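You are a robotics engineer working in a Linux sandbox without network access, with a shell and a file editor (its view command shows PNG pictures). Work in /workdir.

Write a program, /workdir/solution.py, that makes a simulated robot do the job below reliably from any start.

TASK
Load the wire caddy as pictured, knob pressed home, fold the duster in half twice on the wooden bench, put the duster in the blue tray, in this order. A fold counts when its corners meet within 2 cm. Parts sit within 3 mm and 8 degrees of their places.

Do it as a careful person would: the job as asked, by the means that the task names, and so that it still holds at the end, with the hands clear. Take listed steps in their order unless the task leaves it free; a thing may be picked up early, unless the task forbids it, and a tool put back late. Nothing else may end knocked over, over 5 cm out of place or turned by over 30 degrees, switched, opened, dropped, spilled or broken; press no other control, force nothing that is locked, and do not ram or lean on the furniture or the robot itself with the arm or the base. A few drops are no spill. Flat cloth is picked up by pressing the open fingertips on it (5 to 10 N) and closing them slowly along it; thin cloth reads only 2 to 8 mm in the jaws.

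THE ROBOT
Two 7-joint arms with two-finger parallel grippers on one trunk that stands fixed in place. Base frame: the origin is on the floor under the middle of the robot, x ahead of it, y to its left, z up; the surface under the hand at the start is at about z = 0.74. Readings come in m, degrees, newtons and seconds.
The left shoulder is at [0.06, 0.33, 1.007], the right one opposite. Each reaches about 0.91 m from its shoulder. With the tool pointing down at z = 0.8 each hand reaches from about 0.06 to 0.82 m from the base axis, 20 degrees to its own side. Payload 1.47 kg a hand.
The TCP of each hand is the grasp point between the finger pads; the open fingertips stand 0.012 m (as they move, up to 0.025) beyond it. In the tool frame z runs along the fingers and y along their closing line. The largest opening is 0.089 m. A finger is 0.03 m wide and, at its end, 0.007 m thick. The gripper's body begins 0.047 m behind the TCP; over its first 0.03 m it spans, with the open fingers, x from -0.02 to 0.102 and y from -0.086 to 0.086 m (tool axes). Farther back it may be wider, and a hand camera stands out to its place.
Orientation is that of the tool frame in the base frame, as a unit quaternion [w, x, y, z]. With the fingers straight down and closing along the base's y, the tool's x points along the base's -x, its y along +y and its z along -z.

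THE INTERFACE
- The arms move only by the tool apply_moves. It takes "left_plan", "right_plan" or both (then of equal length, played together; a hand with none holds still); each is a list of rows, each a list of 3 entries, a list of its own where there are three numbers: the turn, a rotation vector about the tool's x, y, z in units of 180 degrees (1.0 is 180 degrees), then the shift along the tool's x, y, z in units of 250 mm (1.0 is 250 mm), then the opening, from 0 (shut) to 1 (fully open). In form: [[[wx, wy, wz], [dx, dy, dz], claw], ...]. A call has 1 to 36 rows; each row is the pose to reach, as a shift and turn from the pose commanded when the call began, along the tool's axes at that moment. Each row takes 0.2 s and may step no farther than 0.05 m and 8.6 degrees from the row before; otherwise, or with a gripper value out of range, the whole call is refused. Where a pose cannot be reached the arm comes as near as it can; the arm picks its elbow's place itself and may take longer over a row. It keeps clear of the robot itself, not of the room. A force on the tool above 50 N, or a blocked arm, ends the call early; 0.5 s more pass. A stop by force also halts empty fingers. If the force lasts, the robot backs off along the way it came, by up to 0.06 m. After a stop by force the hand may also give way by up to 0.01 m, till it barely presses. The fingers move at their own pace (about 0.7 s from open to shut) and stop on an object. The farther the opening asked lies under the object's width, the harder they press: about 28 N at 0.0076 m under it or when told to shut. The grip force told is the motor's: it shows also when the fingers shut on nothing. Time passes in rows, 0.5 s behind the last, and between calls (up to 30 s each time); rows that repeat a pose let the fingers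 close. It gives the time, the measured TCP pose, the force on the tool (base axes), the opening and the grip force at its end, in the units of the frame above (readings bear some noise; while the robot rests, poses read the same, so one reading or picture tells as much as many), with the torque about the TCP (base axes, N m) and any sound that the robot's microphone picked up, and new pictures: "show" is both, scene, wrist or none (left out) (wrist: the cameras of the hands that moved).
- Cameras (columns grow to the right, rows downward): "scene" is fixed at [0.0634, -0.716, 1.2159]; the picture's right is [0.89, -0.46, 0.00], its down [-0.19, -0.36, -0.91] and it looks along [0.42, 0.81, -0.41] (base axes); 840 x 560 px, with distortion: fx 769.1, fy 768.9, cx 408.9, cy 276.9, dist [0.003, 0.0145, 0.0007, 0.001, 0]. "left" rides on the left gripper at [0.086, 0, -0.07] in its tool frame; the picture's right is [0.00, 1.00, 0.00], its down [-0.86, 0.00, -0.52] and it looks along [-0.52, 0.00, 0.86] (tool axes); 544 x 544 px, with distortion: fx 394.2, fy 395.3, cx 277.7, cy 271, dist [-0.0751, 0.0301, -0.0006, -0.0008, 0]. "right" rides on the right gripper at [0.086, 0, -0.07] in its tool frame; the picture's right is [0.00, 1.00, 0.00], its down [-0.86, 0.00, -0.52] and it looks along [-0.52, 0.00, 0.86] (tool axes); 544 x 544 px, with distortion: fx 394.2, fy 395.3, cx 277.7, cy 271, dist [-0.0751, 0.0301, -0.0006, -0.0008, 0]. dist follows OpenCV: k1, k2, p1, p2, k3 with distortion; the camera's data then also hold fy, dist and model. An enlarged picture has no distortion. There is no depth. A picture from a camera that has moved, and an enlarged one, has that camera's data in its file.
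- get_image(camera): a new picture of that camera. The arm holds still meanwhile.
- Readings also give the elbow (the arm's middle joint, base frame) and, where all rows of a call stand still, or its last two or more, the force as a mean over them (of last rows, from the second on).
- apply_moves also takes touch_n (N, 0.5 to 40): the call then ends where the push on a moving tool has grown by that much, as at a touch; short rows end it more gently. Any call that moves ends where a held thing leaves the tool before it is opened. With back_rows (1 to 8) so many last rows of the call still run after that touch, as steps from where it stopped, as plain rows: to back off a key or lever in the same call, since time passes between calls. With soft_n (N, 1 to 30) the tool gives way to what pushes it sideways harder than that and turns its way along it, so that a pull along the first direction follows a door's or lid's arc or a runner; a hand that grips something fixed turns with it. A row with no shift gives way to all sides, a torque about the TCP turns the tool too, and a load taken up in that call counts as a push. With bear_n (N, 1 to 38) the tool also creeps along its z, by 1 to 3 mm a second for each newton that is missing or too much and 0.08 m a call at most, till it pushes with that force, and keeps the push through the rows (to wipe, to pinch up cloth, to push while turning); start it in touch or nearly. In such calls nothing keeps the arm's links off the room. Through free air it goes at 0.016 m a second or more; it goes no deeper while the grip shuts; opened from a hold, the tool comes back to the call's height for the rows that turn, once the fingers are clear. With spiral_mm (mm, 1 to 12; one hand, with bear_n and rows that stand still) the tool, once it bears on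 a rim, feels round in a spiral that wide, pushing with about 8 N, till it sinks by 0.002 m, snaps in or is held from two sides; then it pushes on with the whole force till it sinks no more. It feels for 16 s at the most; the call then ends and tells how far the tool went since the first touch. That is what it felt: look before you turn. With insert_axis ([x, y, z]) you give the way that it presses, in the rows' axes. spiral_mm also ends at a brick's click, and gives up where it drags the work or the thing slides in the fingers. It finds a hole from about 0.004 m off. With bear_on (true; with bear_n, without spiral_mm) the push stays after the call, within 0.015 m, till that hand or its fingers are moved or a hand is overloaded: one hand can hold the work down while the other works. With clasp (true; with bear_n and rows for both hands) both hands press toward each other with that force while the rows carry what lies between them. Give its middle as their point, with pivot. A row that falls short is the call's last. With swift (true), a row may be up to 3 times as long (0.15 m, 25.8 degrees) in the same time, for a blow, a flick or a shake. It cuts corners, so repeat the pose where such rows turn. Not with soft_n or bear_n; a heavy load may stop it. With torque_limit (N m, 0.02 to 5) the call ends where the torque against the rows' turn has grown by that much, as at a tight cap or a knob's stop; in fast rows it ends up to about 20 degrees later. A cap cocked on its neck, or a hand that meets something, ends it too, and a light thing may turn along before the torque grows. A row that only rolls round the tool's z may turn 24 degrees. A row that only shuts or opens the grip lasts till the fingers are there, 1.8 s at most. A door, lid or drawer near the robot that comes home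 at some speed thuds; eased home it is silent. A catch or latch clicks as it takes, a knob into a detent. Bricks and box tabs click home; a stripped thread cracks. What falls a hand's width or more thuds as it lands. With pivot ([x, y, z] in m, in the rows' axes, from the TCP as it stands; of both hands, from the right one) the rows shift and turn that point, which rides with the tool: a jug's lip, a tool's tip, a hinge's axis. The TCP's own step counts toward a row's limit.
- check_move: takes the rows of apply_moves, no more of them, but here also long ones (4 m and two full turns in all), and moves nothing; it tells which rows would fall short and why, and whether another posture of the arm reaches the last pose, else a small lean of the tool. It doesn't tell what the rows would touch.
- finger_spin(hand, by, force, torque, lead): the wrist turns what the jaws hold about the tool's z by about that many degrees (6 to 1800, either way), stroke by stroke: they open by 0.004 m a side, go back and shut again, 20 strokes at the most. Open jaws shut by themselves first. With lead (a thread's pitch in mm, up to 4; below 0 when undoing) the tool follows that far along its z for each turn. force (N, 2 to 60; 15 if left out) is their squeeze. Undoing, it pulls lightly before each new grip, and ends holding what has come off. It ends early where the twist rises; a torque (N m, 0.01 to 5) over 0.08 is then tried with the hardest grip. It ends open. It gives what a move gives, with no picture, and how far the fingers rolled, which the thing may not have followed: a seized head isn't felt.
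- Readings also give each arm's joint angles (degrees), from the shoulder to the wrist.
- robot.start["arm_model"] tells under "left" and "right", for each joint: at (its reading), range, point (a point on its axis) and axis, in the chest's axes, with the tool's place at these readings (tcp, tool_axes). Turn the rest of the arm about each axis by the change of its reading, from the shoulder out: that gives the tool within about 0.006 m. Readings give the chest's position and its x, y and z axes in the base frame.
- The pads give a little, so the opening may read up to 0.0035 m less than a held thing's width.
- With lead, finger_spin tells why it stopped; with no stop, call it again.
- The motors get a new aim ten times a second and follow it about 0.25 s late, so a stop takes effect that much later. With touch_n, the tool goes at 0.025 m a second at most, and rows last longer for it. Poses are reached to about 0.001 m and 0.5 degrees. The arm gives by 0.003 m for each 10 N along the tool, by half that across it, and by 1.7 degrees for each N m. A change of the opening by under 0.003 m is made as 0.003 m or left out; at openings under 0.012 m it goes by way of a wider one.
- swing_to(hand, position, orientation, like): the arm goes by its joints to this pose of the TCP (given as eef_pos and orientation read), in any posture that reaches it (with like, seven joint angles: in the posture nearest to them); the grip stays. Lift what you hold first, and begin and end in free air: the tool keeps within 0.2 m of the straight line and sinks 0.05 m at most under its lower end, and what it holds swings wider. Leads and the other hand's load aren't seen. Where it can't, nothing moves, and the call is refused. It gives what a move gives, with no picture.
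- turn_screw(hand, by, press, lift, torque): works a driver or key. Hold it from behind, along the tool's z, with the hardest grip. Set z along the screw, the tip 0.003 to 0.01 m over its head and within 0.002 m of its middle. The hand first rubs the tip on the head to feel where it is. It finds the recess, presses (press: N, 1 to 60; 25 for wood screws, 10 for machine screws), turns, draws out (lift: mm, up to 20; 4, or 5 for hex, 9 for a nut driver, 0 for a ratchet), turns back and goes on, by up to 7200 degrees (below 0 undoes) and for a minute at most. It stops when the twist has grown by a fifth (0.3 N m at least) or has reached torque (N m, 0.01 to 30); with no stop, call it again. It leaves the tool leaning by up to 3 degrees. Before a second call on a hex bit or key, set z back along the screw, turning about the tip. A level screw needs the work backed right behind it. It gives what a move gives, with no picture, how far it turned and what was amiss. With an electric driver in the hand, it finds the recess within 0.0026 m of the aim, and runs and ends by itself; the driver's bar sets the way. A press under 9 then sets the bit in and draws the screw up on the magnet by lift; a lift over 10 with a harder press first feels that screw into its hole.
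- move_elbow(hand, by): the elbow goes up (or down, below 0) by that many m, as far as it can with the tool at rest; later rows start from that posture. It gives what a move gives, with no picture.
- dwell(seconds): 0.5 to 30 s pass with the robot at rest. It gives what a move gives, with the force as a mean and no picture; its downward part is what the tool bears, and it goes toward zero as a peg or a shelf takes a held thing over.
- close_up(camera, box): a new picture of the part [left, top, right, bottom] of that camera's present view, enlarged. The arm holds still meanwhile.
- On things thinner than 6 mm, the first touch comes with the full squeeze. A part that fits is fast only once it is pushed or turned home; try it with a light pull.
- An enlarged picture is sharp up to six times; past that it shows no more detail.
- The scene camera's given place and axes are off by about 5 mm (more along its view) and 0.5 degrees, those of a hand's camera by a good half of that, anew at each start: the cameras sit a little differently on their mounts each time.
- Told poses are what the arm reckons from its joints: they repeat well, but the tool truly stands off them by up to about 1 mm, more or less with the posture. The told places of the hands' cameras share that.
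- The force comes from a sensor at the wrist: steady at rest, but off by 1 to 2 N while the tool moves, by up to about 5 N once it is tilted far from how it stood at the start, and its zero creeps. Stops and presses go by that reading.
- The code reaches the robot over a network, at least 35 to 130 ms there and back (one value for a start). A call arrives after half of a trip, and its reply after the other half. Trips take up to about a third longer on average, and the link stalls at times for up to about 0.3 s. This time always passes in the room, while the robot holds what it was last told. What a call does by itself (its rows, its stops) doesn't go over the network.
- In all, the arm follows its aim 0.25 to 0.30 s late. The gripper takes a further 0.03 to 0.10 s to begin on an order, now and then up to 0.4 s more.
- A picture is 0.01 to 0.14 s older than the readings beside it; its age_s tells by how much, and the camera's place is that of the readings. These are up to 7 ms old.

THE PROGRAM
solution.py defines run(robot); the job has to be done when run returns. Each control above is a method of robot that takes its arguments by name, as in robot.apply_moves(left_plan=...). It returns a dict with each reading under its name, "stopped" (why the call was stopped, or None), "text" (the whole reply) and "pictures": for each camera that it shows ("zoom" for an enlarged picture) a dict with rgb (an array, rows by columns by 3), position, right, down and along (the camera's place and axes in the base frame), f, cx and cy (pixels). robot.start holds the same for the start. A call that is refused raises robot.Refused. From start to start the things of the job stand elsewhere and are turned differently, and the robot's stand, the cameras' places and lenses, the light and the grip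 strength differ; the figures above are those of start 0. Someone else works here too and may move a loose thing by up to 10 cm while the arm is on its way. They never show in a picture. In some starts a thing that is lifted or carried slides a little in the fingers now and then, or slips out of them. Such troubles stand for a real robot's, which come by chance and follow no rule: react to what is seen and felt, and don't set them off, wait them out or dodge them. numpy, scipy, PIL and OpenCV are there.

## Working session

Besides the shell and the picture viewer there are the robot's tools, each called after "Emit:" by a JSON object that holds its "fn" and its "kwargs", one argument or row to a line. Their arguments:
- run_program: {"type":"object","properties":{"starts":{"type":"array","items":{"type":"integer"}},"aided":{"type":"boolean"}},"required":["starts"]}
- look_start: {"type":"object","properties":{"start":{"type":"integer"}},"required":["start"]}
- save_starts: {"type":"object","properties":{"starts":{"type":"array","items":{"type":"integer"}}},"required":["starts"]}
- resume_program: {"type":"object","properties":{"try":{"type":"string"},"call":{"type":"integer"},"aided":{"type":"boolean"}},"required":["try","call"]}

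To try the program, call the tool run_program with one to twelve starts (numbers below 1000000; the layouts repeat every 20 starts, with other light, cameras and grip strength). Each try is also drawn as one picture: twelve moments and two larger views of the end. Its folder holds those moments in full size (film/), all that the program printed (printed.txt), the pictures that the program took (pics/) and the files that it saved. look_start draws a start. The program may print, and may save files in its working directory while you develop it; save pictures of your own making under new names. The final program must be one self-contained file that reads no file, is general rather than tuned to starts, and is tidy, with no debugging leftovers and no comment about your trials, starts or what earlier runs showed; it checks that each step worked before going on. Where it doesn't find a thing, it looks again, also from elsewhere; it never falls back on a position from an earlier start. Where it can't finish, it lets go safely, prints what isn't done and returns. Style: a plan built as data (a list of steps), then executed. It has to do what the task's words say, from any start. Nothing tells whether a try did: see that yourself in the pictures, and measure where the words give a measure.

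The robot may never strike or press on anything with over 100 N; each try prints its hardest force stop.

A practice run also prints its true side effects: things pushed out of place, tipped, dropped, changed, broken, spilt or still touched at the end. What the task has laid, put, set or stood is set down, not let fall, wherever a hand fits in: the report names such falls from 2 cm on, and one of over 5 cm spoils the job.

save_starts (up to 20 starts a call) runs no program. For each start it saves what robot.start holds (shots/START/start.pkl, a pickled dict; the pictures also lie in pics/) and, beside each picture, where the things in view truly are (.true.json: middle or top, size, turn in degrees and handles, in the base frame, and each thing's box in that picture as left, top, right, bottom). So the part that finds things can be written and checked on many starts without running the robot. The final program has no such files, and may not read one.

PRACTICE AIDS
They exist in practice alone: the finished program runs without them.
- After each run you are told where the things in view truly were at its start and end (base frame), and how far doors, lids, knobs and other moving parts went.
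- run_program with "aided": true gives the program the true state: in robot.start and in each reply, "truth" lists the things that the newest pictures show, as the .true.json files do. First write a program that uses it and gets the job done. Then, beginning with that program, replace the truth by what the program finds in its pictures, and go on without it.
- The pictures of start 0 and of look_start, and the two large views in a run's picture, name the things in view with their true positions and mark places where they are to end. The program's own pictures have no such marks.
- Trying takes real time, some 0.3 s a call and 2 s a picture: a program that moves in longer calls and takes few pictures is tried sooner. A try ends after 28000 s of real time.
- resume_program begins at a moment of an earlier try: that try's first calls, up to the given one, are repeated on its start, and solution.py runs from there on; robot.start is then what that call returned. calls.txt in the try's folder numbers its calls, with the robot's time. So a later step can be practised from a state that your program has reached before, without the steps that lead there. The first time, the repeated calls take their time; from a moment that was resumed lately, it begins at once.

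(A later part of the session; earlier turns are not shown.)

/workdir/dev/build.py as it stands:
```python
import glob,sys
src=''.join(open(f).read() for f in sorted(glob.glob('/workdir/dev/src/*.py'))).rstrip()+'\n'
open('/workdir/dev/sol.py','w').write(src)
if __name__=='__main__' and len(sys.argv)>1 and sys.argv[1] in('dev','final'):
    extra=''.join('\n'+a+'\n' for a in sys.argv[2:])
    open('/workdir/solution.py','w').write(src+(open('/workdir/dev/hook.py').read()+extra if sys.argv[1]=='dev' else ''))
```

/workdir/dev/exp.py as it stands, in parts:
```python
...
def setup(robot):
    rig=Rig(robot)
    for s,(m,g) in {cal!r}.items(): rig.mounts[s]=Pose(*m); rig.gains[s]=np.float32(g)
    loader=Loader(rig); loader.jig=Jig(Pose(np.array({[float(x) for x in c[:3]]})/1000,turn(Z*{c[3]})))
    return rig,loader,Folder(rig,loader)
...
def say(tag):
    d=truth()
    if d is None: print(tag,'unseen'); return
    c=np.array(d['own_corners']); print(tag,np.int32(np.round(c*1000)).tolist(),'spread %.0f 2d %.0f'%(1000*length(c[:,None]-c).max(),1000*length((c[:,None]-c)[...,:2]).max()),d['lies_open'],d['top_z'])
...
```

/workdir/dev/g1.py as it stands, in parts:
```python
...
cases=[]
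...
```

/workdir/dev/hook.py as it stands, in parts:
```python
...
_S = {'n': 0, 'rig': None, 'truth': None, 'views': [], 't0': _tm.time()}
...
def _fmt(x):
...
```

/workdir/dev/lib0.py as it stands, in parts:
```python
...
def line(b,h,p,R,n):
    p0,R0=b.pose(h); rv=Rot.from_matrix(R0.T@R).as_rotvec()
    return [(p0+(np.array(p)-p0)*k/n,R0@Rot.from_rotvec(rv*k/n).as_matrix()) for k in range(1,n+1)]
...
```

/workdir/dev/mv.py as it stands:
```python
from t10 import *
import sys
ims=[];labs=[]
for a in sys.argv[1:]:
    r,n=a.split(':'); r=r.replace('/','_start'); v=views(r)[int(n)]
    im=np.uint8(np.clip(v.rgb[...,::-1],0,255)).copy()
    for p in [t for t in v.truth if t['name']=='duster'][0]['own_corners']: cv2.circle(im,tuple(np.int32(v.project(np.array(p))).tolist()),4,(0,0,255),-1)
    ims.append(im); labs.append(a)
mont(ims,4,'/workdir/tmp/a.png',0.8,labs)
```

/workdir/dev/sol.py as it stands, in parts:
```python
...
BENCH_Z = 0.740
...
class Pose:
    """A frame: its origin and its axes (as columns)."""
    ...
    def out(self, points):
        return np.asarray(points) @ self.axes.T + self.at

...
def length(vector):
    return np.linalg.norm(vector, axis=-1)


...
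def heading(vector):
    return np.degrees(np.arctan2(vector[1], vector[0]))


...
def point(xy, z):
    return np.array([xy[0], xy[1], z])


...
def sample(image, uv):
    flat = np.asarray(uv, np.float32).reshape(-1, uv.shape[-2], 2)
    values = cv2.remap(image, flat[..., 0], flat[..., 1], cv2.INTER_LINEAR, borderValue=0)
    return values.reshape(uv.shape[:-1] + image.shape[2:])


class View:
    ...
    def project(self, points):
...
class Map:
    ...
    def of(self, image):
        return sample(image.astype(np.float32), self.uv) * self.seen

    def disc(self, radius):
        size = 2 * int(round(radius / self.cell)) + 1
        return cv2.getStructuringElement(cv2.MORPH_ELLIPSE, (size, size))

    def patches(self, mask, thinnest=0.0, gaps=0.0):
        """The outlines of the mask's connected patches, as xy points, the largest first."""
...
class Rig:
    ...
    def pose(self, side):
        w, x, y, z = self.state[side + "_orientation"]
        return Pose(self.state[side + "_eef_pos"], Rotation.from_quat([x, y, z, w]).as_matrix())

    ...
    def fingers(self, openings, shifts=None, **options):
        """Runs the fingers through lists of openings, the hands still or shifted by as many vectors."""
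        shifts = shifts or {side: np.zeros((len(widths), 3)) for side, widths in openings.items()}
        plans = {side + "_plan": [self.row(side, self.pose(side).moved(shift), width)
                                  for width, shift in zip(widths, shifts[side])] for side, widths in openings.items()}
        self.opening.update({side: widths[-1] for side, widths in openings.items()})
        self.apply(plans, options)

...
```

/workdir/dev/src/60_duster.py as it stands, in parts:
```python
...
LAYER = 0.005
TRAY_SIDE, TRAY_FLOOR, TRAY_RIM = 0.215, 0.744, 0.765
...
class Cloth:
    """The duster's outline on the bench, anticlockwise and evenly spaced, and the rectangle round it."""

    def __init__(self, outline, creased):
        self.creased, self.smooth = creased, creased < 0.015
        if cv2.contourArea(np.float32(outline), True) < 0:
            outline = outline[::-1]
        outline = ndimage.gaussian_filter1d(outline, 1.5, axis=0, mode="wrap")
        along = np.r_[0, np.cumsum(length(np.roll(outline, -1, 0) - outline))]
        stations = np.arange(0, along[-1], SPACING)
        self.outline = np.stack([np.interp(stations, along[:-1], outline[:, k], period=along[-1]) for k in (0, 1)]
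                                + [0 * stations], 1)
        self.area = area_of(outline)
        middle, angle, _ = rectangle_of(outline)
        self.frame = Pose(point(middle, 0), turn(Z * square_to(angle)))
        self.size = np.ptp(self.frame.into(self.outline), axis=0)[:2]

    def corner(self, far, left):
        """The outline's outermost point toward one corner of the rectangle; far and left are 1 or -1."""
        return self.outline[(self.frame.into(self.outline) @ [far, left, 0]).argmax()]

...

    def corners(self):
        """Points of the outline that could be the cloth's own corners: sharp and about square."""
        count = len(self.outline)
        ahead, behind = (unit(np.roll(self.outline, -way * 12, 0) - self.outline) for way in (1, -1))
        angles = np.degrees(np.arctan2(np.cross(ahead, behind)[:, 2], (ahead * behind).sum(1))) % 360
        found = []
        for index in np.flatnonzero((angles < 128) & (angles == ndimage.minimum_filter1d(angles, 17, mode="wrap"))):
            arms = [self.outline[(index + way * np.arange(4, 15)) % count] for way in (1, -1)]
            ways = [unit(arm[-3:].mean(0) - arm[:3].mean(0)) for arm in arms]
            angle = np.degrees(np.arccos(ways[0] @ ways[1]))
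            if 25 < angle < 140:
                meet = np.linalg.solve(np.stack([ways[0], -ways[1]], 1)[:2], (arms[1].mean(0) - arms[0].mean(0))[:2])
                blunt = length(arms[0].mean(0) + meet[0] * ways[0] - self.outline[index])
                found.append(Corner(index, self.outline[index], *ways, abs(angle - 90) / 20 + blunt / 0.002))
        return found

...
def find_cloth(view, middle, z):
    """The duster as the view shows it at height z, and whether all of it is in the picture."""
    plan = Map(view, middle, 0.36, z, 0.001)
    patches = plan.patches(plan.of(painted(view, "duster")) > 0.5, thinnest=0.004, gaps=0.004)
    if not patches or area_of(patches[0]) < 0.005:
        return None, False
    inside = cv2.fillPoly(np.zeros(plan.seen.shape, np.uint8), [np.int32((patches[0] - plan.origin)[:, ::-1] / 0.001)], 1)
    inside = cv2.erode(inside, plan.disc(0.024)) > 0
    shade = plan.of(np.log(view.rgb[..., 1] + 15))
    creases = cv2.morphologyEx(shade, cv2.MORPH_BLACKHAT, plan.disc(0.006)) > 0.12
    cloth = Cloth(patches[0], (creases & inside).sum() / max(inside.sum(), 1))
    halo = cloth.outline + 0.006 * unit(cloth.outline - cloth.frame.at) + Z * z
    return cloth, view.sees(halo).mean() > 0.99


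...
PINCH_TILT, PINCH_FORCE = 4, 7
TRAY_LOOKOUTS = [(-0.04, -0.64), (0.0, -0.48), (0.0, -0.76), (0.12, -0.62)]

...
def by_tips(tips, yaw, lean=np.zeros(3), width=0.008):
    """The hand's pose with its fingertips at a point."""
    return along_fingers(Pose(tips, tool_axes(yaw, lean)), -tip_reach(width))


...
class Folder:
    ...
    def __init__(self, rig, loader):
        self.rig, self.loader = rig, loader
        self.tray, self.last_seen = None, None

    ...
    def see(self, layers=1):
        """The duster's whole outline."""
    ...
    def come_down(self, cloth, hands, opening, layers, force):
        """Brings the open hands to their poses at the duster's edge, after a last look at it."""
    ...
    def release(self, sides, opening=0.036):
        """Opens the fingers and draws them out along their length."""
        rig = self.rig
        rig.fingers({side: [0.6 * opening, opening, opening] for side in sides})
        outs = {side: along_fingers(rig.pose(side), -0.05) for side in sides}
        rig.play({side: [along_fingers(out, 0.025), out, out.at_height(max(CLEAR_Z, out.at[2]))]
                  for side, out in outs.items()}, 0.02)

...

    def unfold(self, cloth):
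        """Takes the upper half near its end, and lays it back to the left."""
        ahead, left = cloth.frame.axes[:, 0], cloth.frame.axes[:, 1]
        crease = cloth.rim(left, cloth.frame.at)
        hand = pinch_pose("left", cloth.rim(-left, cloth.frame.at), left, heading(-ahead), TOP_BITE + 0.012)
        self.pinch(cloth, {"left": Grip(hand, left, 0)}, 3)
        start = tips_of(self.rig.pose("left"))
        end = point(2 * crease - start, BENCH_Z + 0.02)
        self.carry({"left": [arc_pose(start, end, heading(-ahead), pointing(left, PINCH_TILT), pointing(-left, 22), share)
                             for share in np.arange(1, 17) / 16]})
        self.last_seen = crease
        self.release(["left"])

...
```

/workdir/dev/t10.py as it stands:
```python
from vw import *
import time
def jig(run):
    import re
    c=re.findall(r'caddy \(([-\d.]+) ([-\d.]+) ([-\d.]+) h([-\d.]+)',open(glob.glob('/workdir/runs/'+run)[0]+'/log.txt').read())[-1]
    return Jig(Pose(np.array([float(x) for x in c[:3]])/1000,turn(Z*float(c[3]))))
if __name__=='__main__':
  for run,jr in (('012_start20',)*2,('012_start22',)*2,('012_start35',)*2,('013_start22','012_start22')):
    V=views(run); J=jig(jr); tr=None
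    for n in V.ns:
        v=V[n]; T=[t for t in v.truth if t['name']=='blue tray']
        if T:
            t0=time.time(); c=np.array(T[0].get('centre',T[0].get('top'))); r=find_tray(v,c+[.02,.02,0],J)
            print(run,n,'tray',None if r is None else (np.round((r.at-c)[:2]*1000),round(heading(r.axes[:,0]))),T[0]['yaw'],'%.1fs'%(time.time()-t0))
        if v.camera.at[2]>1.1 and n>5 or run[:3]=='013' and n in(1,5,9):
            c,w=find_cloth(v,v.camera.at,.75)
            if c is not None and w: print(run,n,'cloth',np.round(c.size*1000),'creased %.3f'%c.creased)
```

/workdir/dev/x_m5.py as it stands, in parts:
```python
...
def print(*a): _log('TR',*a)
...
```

View /workdir/tmp/a.png

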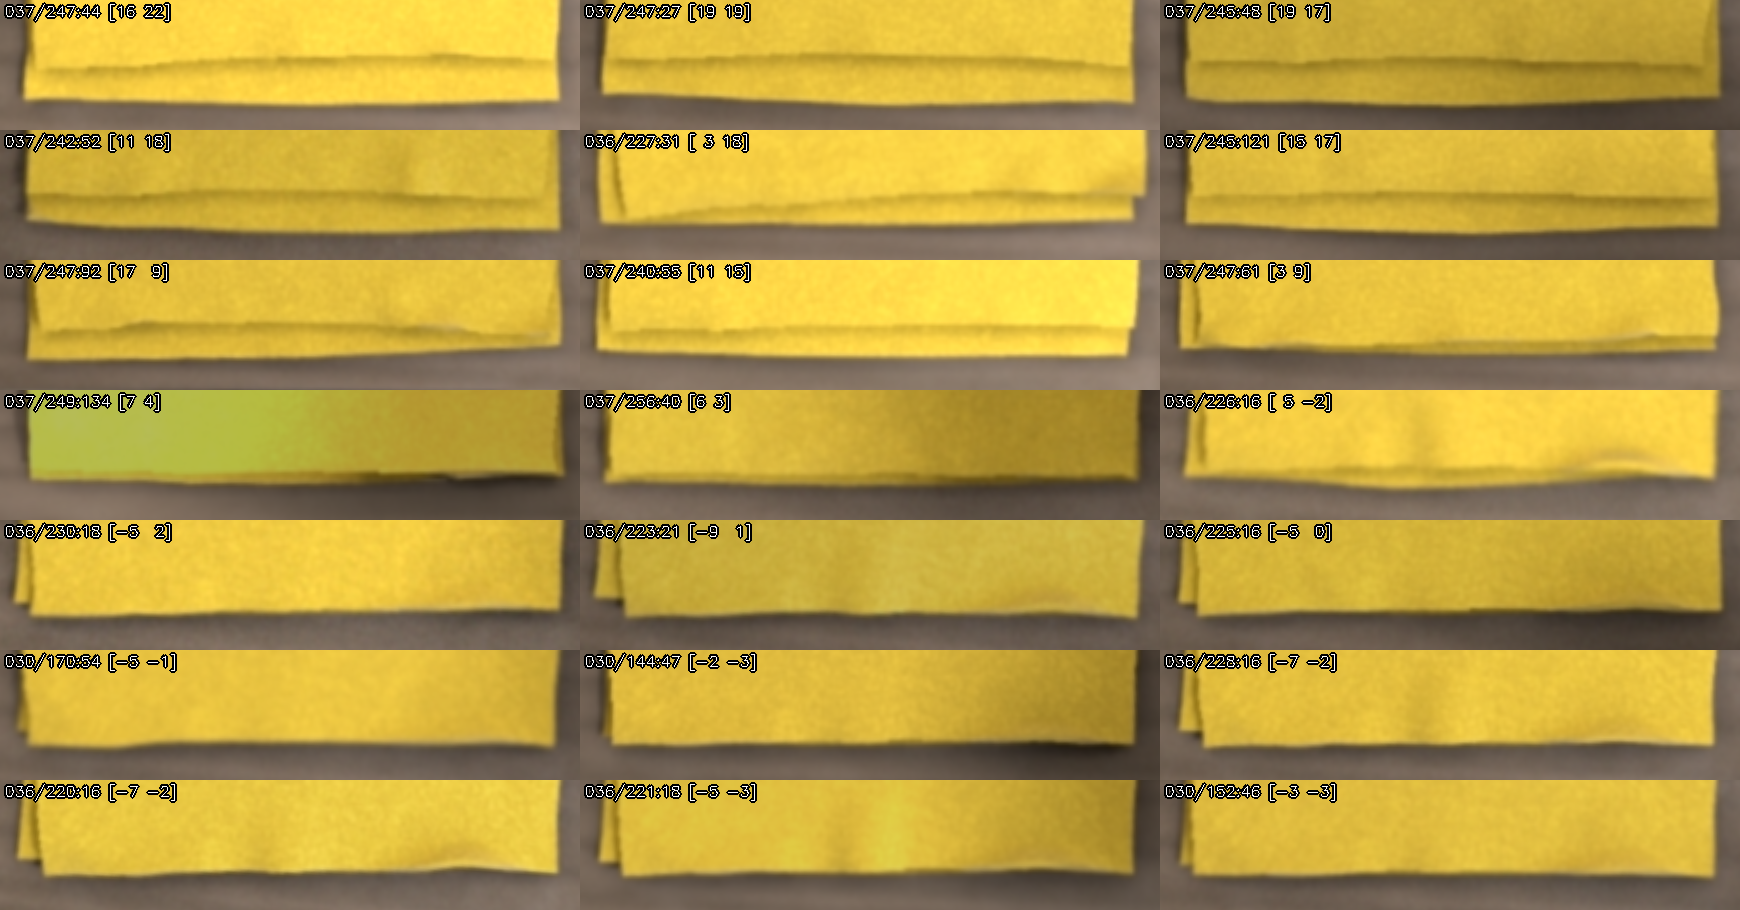

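```bash
cd /workdir/dev; python3 - <<'E'
p='src/60_duster.py'; s=open(p).read()
s=s.replace('''    def __init__(self, outline, creased):
        self.creased, self.smooth = creased, creased < 0.015
''','''    def __init__(self, outline, creased, shade_at):
        self.creased, self.smooth, self.shade_at = creased, creased < 0.015, shade_at
''')
s=s.replace('''    def corners(self):
''','''    def ledge(self, outward, beside):
        """How far the upper layer ends within the rim, on the line through a point; its edge shows as a dark line."""
        depths, rim = np.arange(0.0035, 0.035, 0.0005), self.rim(outward, beside)
        strip = rim + np.arange(-0.012, 0.0121, 0.002)[:, None, None] * np.cross(Z, outward) - depths[:, None] * outward
        shade = self.shade_at(strip).mean(0)
        rise = shade[6:] - shade[:-6]
        return depths[3 + rise.argmax()] if rise.max() > 0.06 else 0.0

    def corners(self):
''')
s=s.replace('''    shade = plan.of(np.log(view.rgb[..., 1] + 15))
    creases = cv2.morphologyEx(shade, cv2.MORPH_BLACKHAT, plan.disc(0.006)) > 0.12
    cloth = Cloth(patches[0], (creases & inside).sum() / max(inside.sum(), 1))
''','''    shade = np.log(view.rgb[..., 1] + 15)
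    creases = cv2.morphologyEx(plan.of(shade), cv2.MORPH_BLACKHAT, plan.disc(0.006)) > 0.12
    cloth = Cloth(patches[0], (creases & inside).sum() / max(inside.sum(), 1),
                  lambda points: sample(shade, view.project(points + Z * z)))
''')
open(p,'w').write(s)
E
python3 build.py; cat > g2.py <<'E'
from g1 import *
cases.sort(key=lambda c:-c[3].max())
for name,v,c,dx in cases:
    a,l=c.frame.axes[:,0],c.frame.axes[:,1]; out=[]
    for way in (1,-1):
        b=c.corner(-1,way)-l*way*0.026
        depths, rim = np.arange(0.0035, 0.035, 0.0005), c.rim(-a, b)
        strip = rim + np.arange(-0.012, 0.0121, 0.002)[:, None, None] * l + depths[:, None] * a
        sh=c.shade_at(strip).mean(0); r=sh[6:]-sh[:-6]
        out.append('%4.1f (%.3f @%.1f)'%(c.ledge(-a,b)*1000,r.max(),depths[3+r.argmax()]*1000))
    print(name,np.round(dx),*out)
E
python3 g2.py '037_*,036_*,030_*'; grep -n ' 456\.[0-9] s' /workdir/runs/037_start240/calls.txt
```

```text
037/247:44 [16. 22.] 16.5 (0.170 @16.5) 23.5 (0.192 @23.5)
037/247:27 [19. 19.] 19.5 (0.197 @19.5) 21.5 (0.174 @21.5)
037/245:48 [19. 17.] 21.0 (0.199 @21.0) 18.5 (0.191 @18.5)
037/242:52 [11. 18.] 16.5 (0.173 @16.5) 17.0 (0.145 @17.0)
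036/227:31 [ 3. 18.]  5.0 (0.145 @5.0) 15.5 (0.157 @15.5)
037/245:121 [15. 17.] 16.0 (0.120 @16.0) 16.0 (0.246 @16.0)
037/247:92 [17.  9.] 16.0 (0.176 @16.0)  8.0 (0.135 @8.0)
037/240:55 [11. 15.] 13.5 (0.155 @13.5) 17.0 (0.180 @17.0)
037/247:61 [3. 9.]  0.0 (0.048 @5.0)  9.0 (0.238 @9.0)
037/249:134 [7. 4.]  6.0 (0.090 @6.0)  5.0 (0.113 @5.0)
037/256:40 [6. 3.]  5.0 (0.177 @5.0)  5.0 (0.152 @5.0)
030/145:56 [5. 2.]  5.0 (0.118 @5.0)  5.0 (0.333 @5.0)
037/252:43 [-1.  5.]  0.0 (0.015 @31.5)  5.0 (0.128 @5.0)
036/226:16 [ 5. -2.]  5.0 (0.182 @5.0)  5.0 (0.119 @5.0)
037/243:45 [-0.  3.]  0.0 (0.042 @5.0)  5.0 (0.305 @5.0)
037/243:16 [2. 2.]  5.0 (0.141 @5.0)  0.0 (0.024 @5.0)
036/230:18 [-5.  2.]  0.0 (0.033 @5.0)  0.0 (0.040 @5.0)
036/236:16 [ 2. -0.]  0.0 (0.014 @14.0)  5.0 (0.090 @5.0)
030/140:46 [ 1. -4.]  0.0 (0.057 @5.0)  0.0 (0.028 @5.0)
036/223:21 [-9.  1.]  0.0 (0.043 @10.0)  5.0 (0.060 @5.0)
030/147:52 [ 0. -5.]  5.0 (0.083 @5.0)  0.0 (0.045 @5.0)
030/150:51 [-0. -5.]  0.0 (0.016 @15.0)  0.0 (0.010 @5.0)
036/225:16 [-5. -0.]  5.0 (0.086 @5.0)  5.0 (0.159 @5.0)
037/245:16 [-0. -5.]  0.0 (0.028 @5.0)  5.0 (0.128 @5.0)
036/224:18 [-11.  -0.]  5.0 (0.064 @5.0)  5.0 (0.147 @5.0)
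030/170:54 [-5. -1.]  0.0 (0.053 @5.0)  0.0 (0.030 @5.0)
030/167:44 [-1. -1.]  0.0 (0.041 @5.0)  0.0 (0.022 @5.0)
036/222:17 [-1. -3.]  0.0 (0.024 @13.5)  0.0 (0.031 @5.0)
030/144:47 [-2. -3.]  0.0 (0.022 @5.0)  5.0 (0.109 @5.0)
036/229:16 [-4. -2.]  0.0 (0.032 @5.0)  5.0 (0.194 @5.0)
037/240:16 [-3. -2.]  0.0 (0.029 @5.0)  0.0 (0.017 @11.5)
036/228:16 [-7. -2.]  0.0 (0.018 @5.0)  0.0 (0.019 @11.0)
030/146:44 [-3. -2.]  0.0 (0.026 @5.0)  0.0 (0.016 @5.0)
037/252:16 [-2. -4.]  0.0 (0.040 @5.0)  0.0 (0.021 @5.0)
036/220:16 [-7. -2.]  0.0 (0.019 @14.0)  0.0 (0.016 @11.0)
037/242:16 [-2. -5.]  5.0 (0.069 @5.0)  5.0 (0.066 @5.0)
037/249:30 [-2. -4.]  5.0 (0.062 @5.0)  0.0 (0.029 @5.0)
036/221:18 [-5. -3.]  0.0 (0.027 @5.0)  5.0 (0.098 @5.0)
037/256:16 [-3. -3.]  0.0 (0.043 @5.0)  5.0 (0.089 @5.0)
030/141:48 [-3. -3.]  0.0 (0.013 @13.0)  0.0 (0.025 @5.0)
030/152:46 [-3. -3.]  0.0 (0.045 @5.0)  0.0 (0.021 @5.0)
030/158:48 [-3. -6.]  0.0 (0.053 @5.0)  0.0 (0.022 @5.0)
195:195 456.2 s apply_moves
196:196 456.2 s get_image
```

```bash
cd /workdir/dev; python3 - <<'E'
p='src/60_duster.py'; s=open(p).read()
s=s.replace("rise.max() > 0.06","rise.max() > 0.08")
s=s.replace('''    def unfold(self, cloth):''','''    def even_out(self, cloth):
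        """Strokes the upper half toward the near edge where it has landed short. True if there was need."""
        ahead, left = cloth.frame.axes[:, 0], cloth.frame.axes[:, 1]
        hands, strokes = {}, {}
        for side, way in (("left", 1), ("right", -1)):
            edge = cloth.rim(-ahead, cloth.corner(-1, way) - left * way * 0.026)
            ledge = cloth.ledge(-ahead, edge)
            tips = point(edge + ahead * (ledge + 0.03), BENCH_Z + 2 * LAYER)
            hands[side] = by_tips(tips, heading(-way * left), width=STROKE_OPENING)
            strokes[side] = -ahead * ledge * np.array([0, 0, 0.25, 0.5, 0.75, 1, 1])[:, None]
        if max(length(stroke[-1]) for stroke in strokes.values()) < LEAST_LEDGE:
            return False
        self.come_down(cloth, hands, STROKE_OPENING, 2, STROKE_FORCE)
        self.rig.fingers({side: [STROKE_OPENING] * 7 for side in hands}, strokes, bear_n=STROKE_FORCE)
        self.release(hands, STROKE_OPENING)
        return True

    def unfold(self, cloth):''')
s=s.replace("TRAY_LOOKOUTS =","LEAST_LEDGE, STROKE_OPENING, STROKE_FORCE = 0.0075, 0.02, 3\nTRAY_LOOKOUTS =")
open(p,'w').write(s)
E
cat > x_n1.py <<'E'
def run(robot):
    rig,loader,f=setup(robot); _S['cloth']=1
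    f.tray=Pose(point(loader.jig.board.at+[-0.045,-0.645,0],TRAY_FLOOR),np.eye(3)); f.last_seen=rig.pose('left').at-X*0.01
    for k in range(3):
        c=f.see(2); say('seen'); print(_fmt(c))
        if not f.even_out(c): break
E
python3 exp.py '037_start240*' x_n1.py
```

```text
(no output)
```

Emit:
{"fn": "resume_program", "kwargs": {
  "try": "037_start240",
  "call": 195,
  "aided": true
}}

```text
start 240: the program ran to its end; ended at 514 s after 32 calls; force stops 0; side effects: none; picture: runs/039_start240/film.png
truly, at the start (base frame, m): wire reel middle [0.408, 0.529, 0.763], turned -90.0 degrees; wire reel middle [0.424, 0.344, 0.763], turned -171.0 degrees; wire reel middle [0.281, 0.517, 0.76], turned -162.0 degrees; wire reel middle [0.398, 0.469, 0.763], turned -7.0 degrees; wire reel middle [0.321, 0.338, 0.763], turned 103.0 degrees; wire reel middle [0.328, 0.445, 0.763], turned -90.0 degrees; top bar middle [0.469, 0.467, 0.758], turned -90.0 degrees; knob middle [0.355, 0.397, 0.759], turned -98.0 degrees; duster middle [0.46, 0.151, 0.758], its own corners [[0.4, 0.165, 0.743], [0.442, 0.083, 0.743], [0.553, 0.069, 0.743], [0.481, 0.3, 0.746]], 44% lying open; wooden bench top [0.645, 0.165, 0.74], turned -90.0 degrees; blue tray top [0.39, -0.197, 0.744], turned -88.0 degrees; wire caddy board middle [0.44, 0.445, 0.748], turned -90.0 degrees; wire caddy middle [0.545, 0.445, 0.793], turned -90.0 degrees; wire caddy leaflet middle [0.726, 0.152, 0.873], turned -89.0 degrees; blue tray middle [0.39, -0.197, 0.752], turned -88.0 degrees; red plug middle [0.519, 0.626, 0.746], turned -1.0 degrees
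truly, at the end (base frame, m): wire reel middle [0.408, 0.529, 0.763], turned -90.0 degrees; wire reel middle [0.424, 0.344, 0.763], turned -171.0 degrees; wire reel middle [0.281, 0.517, 0.76], turned -162.0 degrees; wire reel middle [0.398, 0.469, 0.763], turned -7.0 degrees; wire reel middle [0.321, 0.338, 0.763], turned 103.0 degrees; wire reel middle [0.328, 0.445, 0.763], turned -90.0 degrees; top bar middle [0.469, 0.467, 0.758], turned -90.0 degrees; knob middle [0.355, 0.397, 0.759], turned -98.0 degrees; duster middle [0.318, 0.117, 0.747], its own corners [[0.268, 0.248, 0.749], [0.257, 0.255, 0.746], [0.238, -0.01, 0.742], [0.255, -0.014, 0.749]], 53% lying open; wooden bench top [0.645, 0.165, 0.74], turned -90.0 degrees; blue tray middle [0.39, -0.197, 0.752], turned -88.0 degrees; wire caddy board middle [0.44, 0.445, 0.748], turned -90.0 degrees; wire caddy middle [0.545, 0.445, 0.793], turned -90.0 degrees; wire caddy leaflet middle [0.726, 0.152, 0.873], turned -89.0 degrees
seen [[307, 245, 749], [296, 254, 746], [293, -13, 743], [308, -14, 749]] spread 268 2d 268 0.53 0.763
Cloth (362.6 117.3 0.0 h0.0 l0.0,0.0) size [140. 277.] sides [135. 140. 275. 271.] area 0.0377 cr 0.000
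seen [[293, 246, 749], [283, 254, 745], [274, -12, 743], [290, -16, 749]] spread 270 2d 270 0.53 0.763
Cloth (347.7 118.1 0.0 h-1.2 l0.0,0.0) size [141. 279.] sides [137. 141. 277. 273.] area 0.0380 cr 0.000
seen [[281, 247, 749], [270, 254, 746], [255, -11, 743], [271, -14, 749]] spread 268 2d 268 0.53 0.763
Cloth (332.5 118.2 0.0 h-2.8 l0.0,0.0) size [142. 278.] sides [137. 139. 277. 272.] area 0.0378 cr 0.000
```

```bash
cd /workdir/dev; python3 mv.py 037/252:19 037/252:22 037/252:25 037/252:28 037/252:31 037/252:34 037/252:37 037/245:24 037/245:27 037/245:30 037/245:33 037/245:36; grep -E ' (fg|see)' /workdir/runs/037_start252/log.txt | awk '$1>140 && $1<360' | grep -E 'bear_n|see' | cut -c1-190
```

```text
 142.4    fg r <436.5 -41.8 771.4 y86 l-0.1,-3.9> F[-1.1, 0.1, 6.6] w9.6 J4,22,32 l <433.8 177.4 771.2 y-90 l-0.4,-3.8> F[-2.1, -0.2, 6.4] w9.2 J-94,-18,121 {'bear_n': 7} 
 166.7 see -> Cloth (598.0 63.7 0.0 h1.0 l0.0,0.0) size [104. 281.] sides [102.  90. 279. 273.] area 0.0263 cr 0.159
 183.9    fg r <576.8 -48.2 769.7 y91 l0.4,-4.2> F[-1.9, -0.5, 6.9] w8.9 J0,41,33 l <571.6 170.2 770.4 y-87 l0.4,-4.4> F[-1.6, 0.4, 6.7] w6.3 J25,27,-8 {'bear_n': 7} 
 204.6 see -> Cloth (572.0 65.4 0.0 h-0.5 l0.0,0.0) size [154. 274.] sides [152. 140. 261. 272.] area 0.0387 cr 0.000
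 220.8    fg r <558.0 -43.0 770.9 y92 l0.1,-4.1> F[-1.9, -0.1, 6.5] w5.9 J-6,42,42 l <548.3 173.0 769.3 y-91 l-0.4,-4.4> F[-2.0, 0.3, 6.9] w5.9 J21,23,-3 {'bear_n': 7} 
 242.2 see -> Cloth (542.4 55.5 0.0 h5.2 l0.0,0.0) size [215. 273.] sides [213. 189. 267. 271.] area 0.0546 cr 0.039
 258.3    fg r <617.0 -45.9 770.8 y93 l-0.4,3.8> F[0.5, -0.7, 7.2] w6.3 J-1,54,40 l <615.1 171.6 771.4 y-91 l0.0,3.4> F[0.8, 0.6, 6.5] w6.9 J18,37,-3 {'bear_n': 7} 
 279.1 see -> Cloth (547.8 60.2 0.0 h4.5 l0.0,0.0) size [218. 273.] sides [216. 197. 262. 272.] area 0.0550 cr 0.043
 294.9    fg r <628.1 -40.4 770.6 y91 l-0.2,3.6> F[2.0, 0.7, 6.6] w6.3 J1,55,38 l <624.7 171.7 770.5 y-84 l-0.4,3.8> F[1.3, 1.2, 6.7] w7.3 J18,39,-3 {'bear_n': 7} 
 315.7 see -> Cloth (545.0 60.2 0.0 h3.7 l0.0,0.0) size [214. 274.] sides [212. 198. 265. 273.] area 0.0548 cr 0.043
 332.2    fg r <476.7 -52.1 768.8 y97 l0.5,-4.0> F[-1.8, 0.3, 6.6] w5.9 J-85,-46,116 l <459.2 165.0 767.1 y-84 l0.6,-4.3> F[-2.0, 0.5, 7.6] w3.6 J15,13,7 {'bear_n': 7} 
 354.2 see -> Cloth (515.7 60.6 0.0 h-1.1 l0.0,0.0) size [273. 274.] sides [269. 269. 263. 272.] area 0.0719 cr 0.000
 354.2 see -> Cloth (516.8 61.2 0.0 h-1.0 l0.0,0.0) size [275. 273.] sides [269. 269. 263. 272.] area 0.0721 cr 0.000
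```

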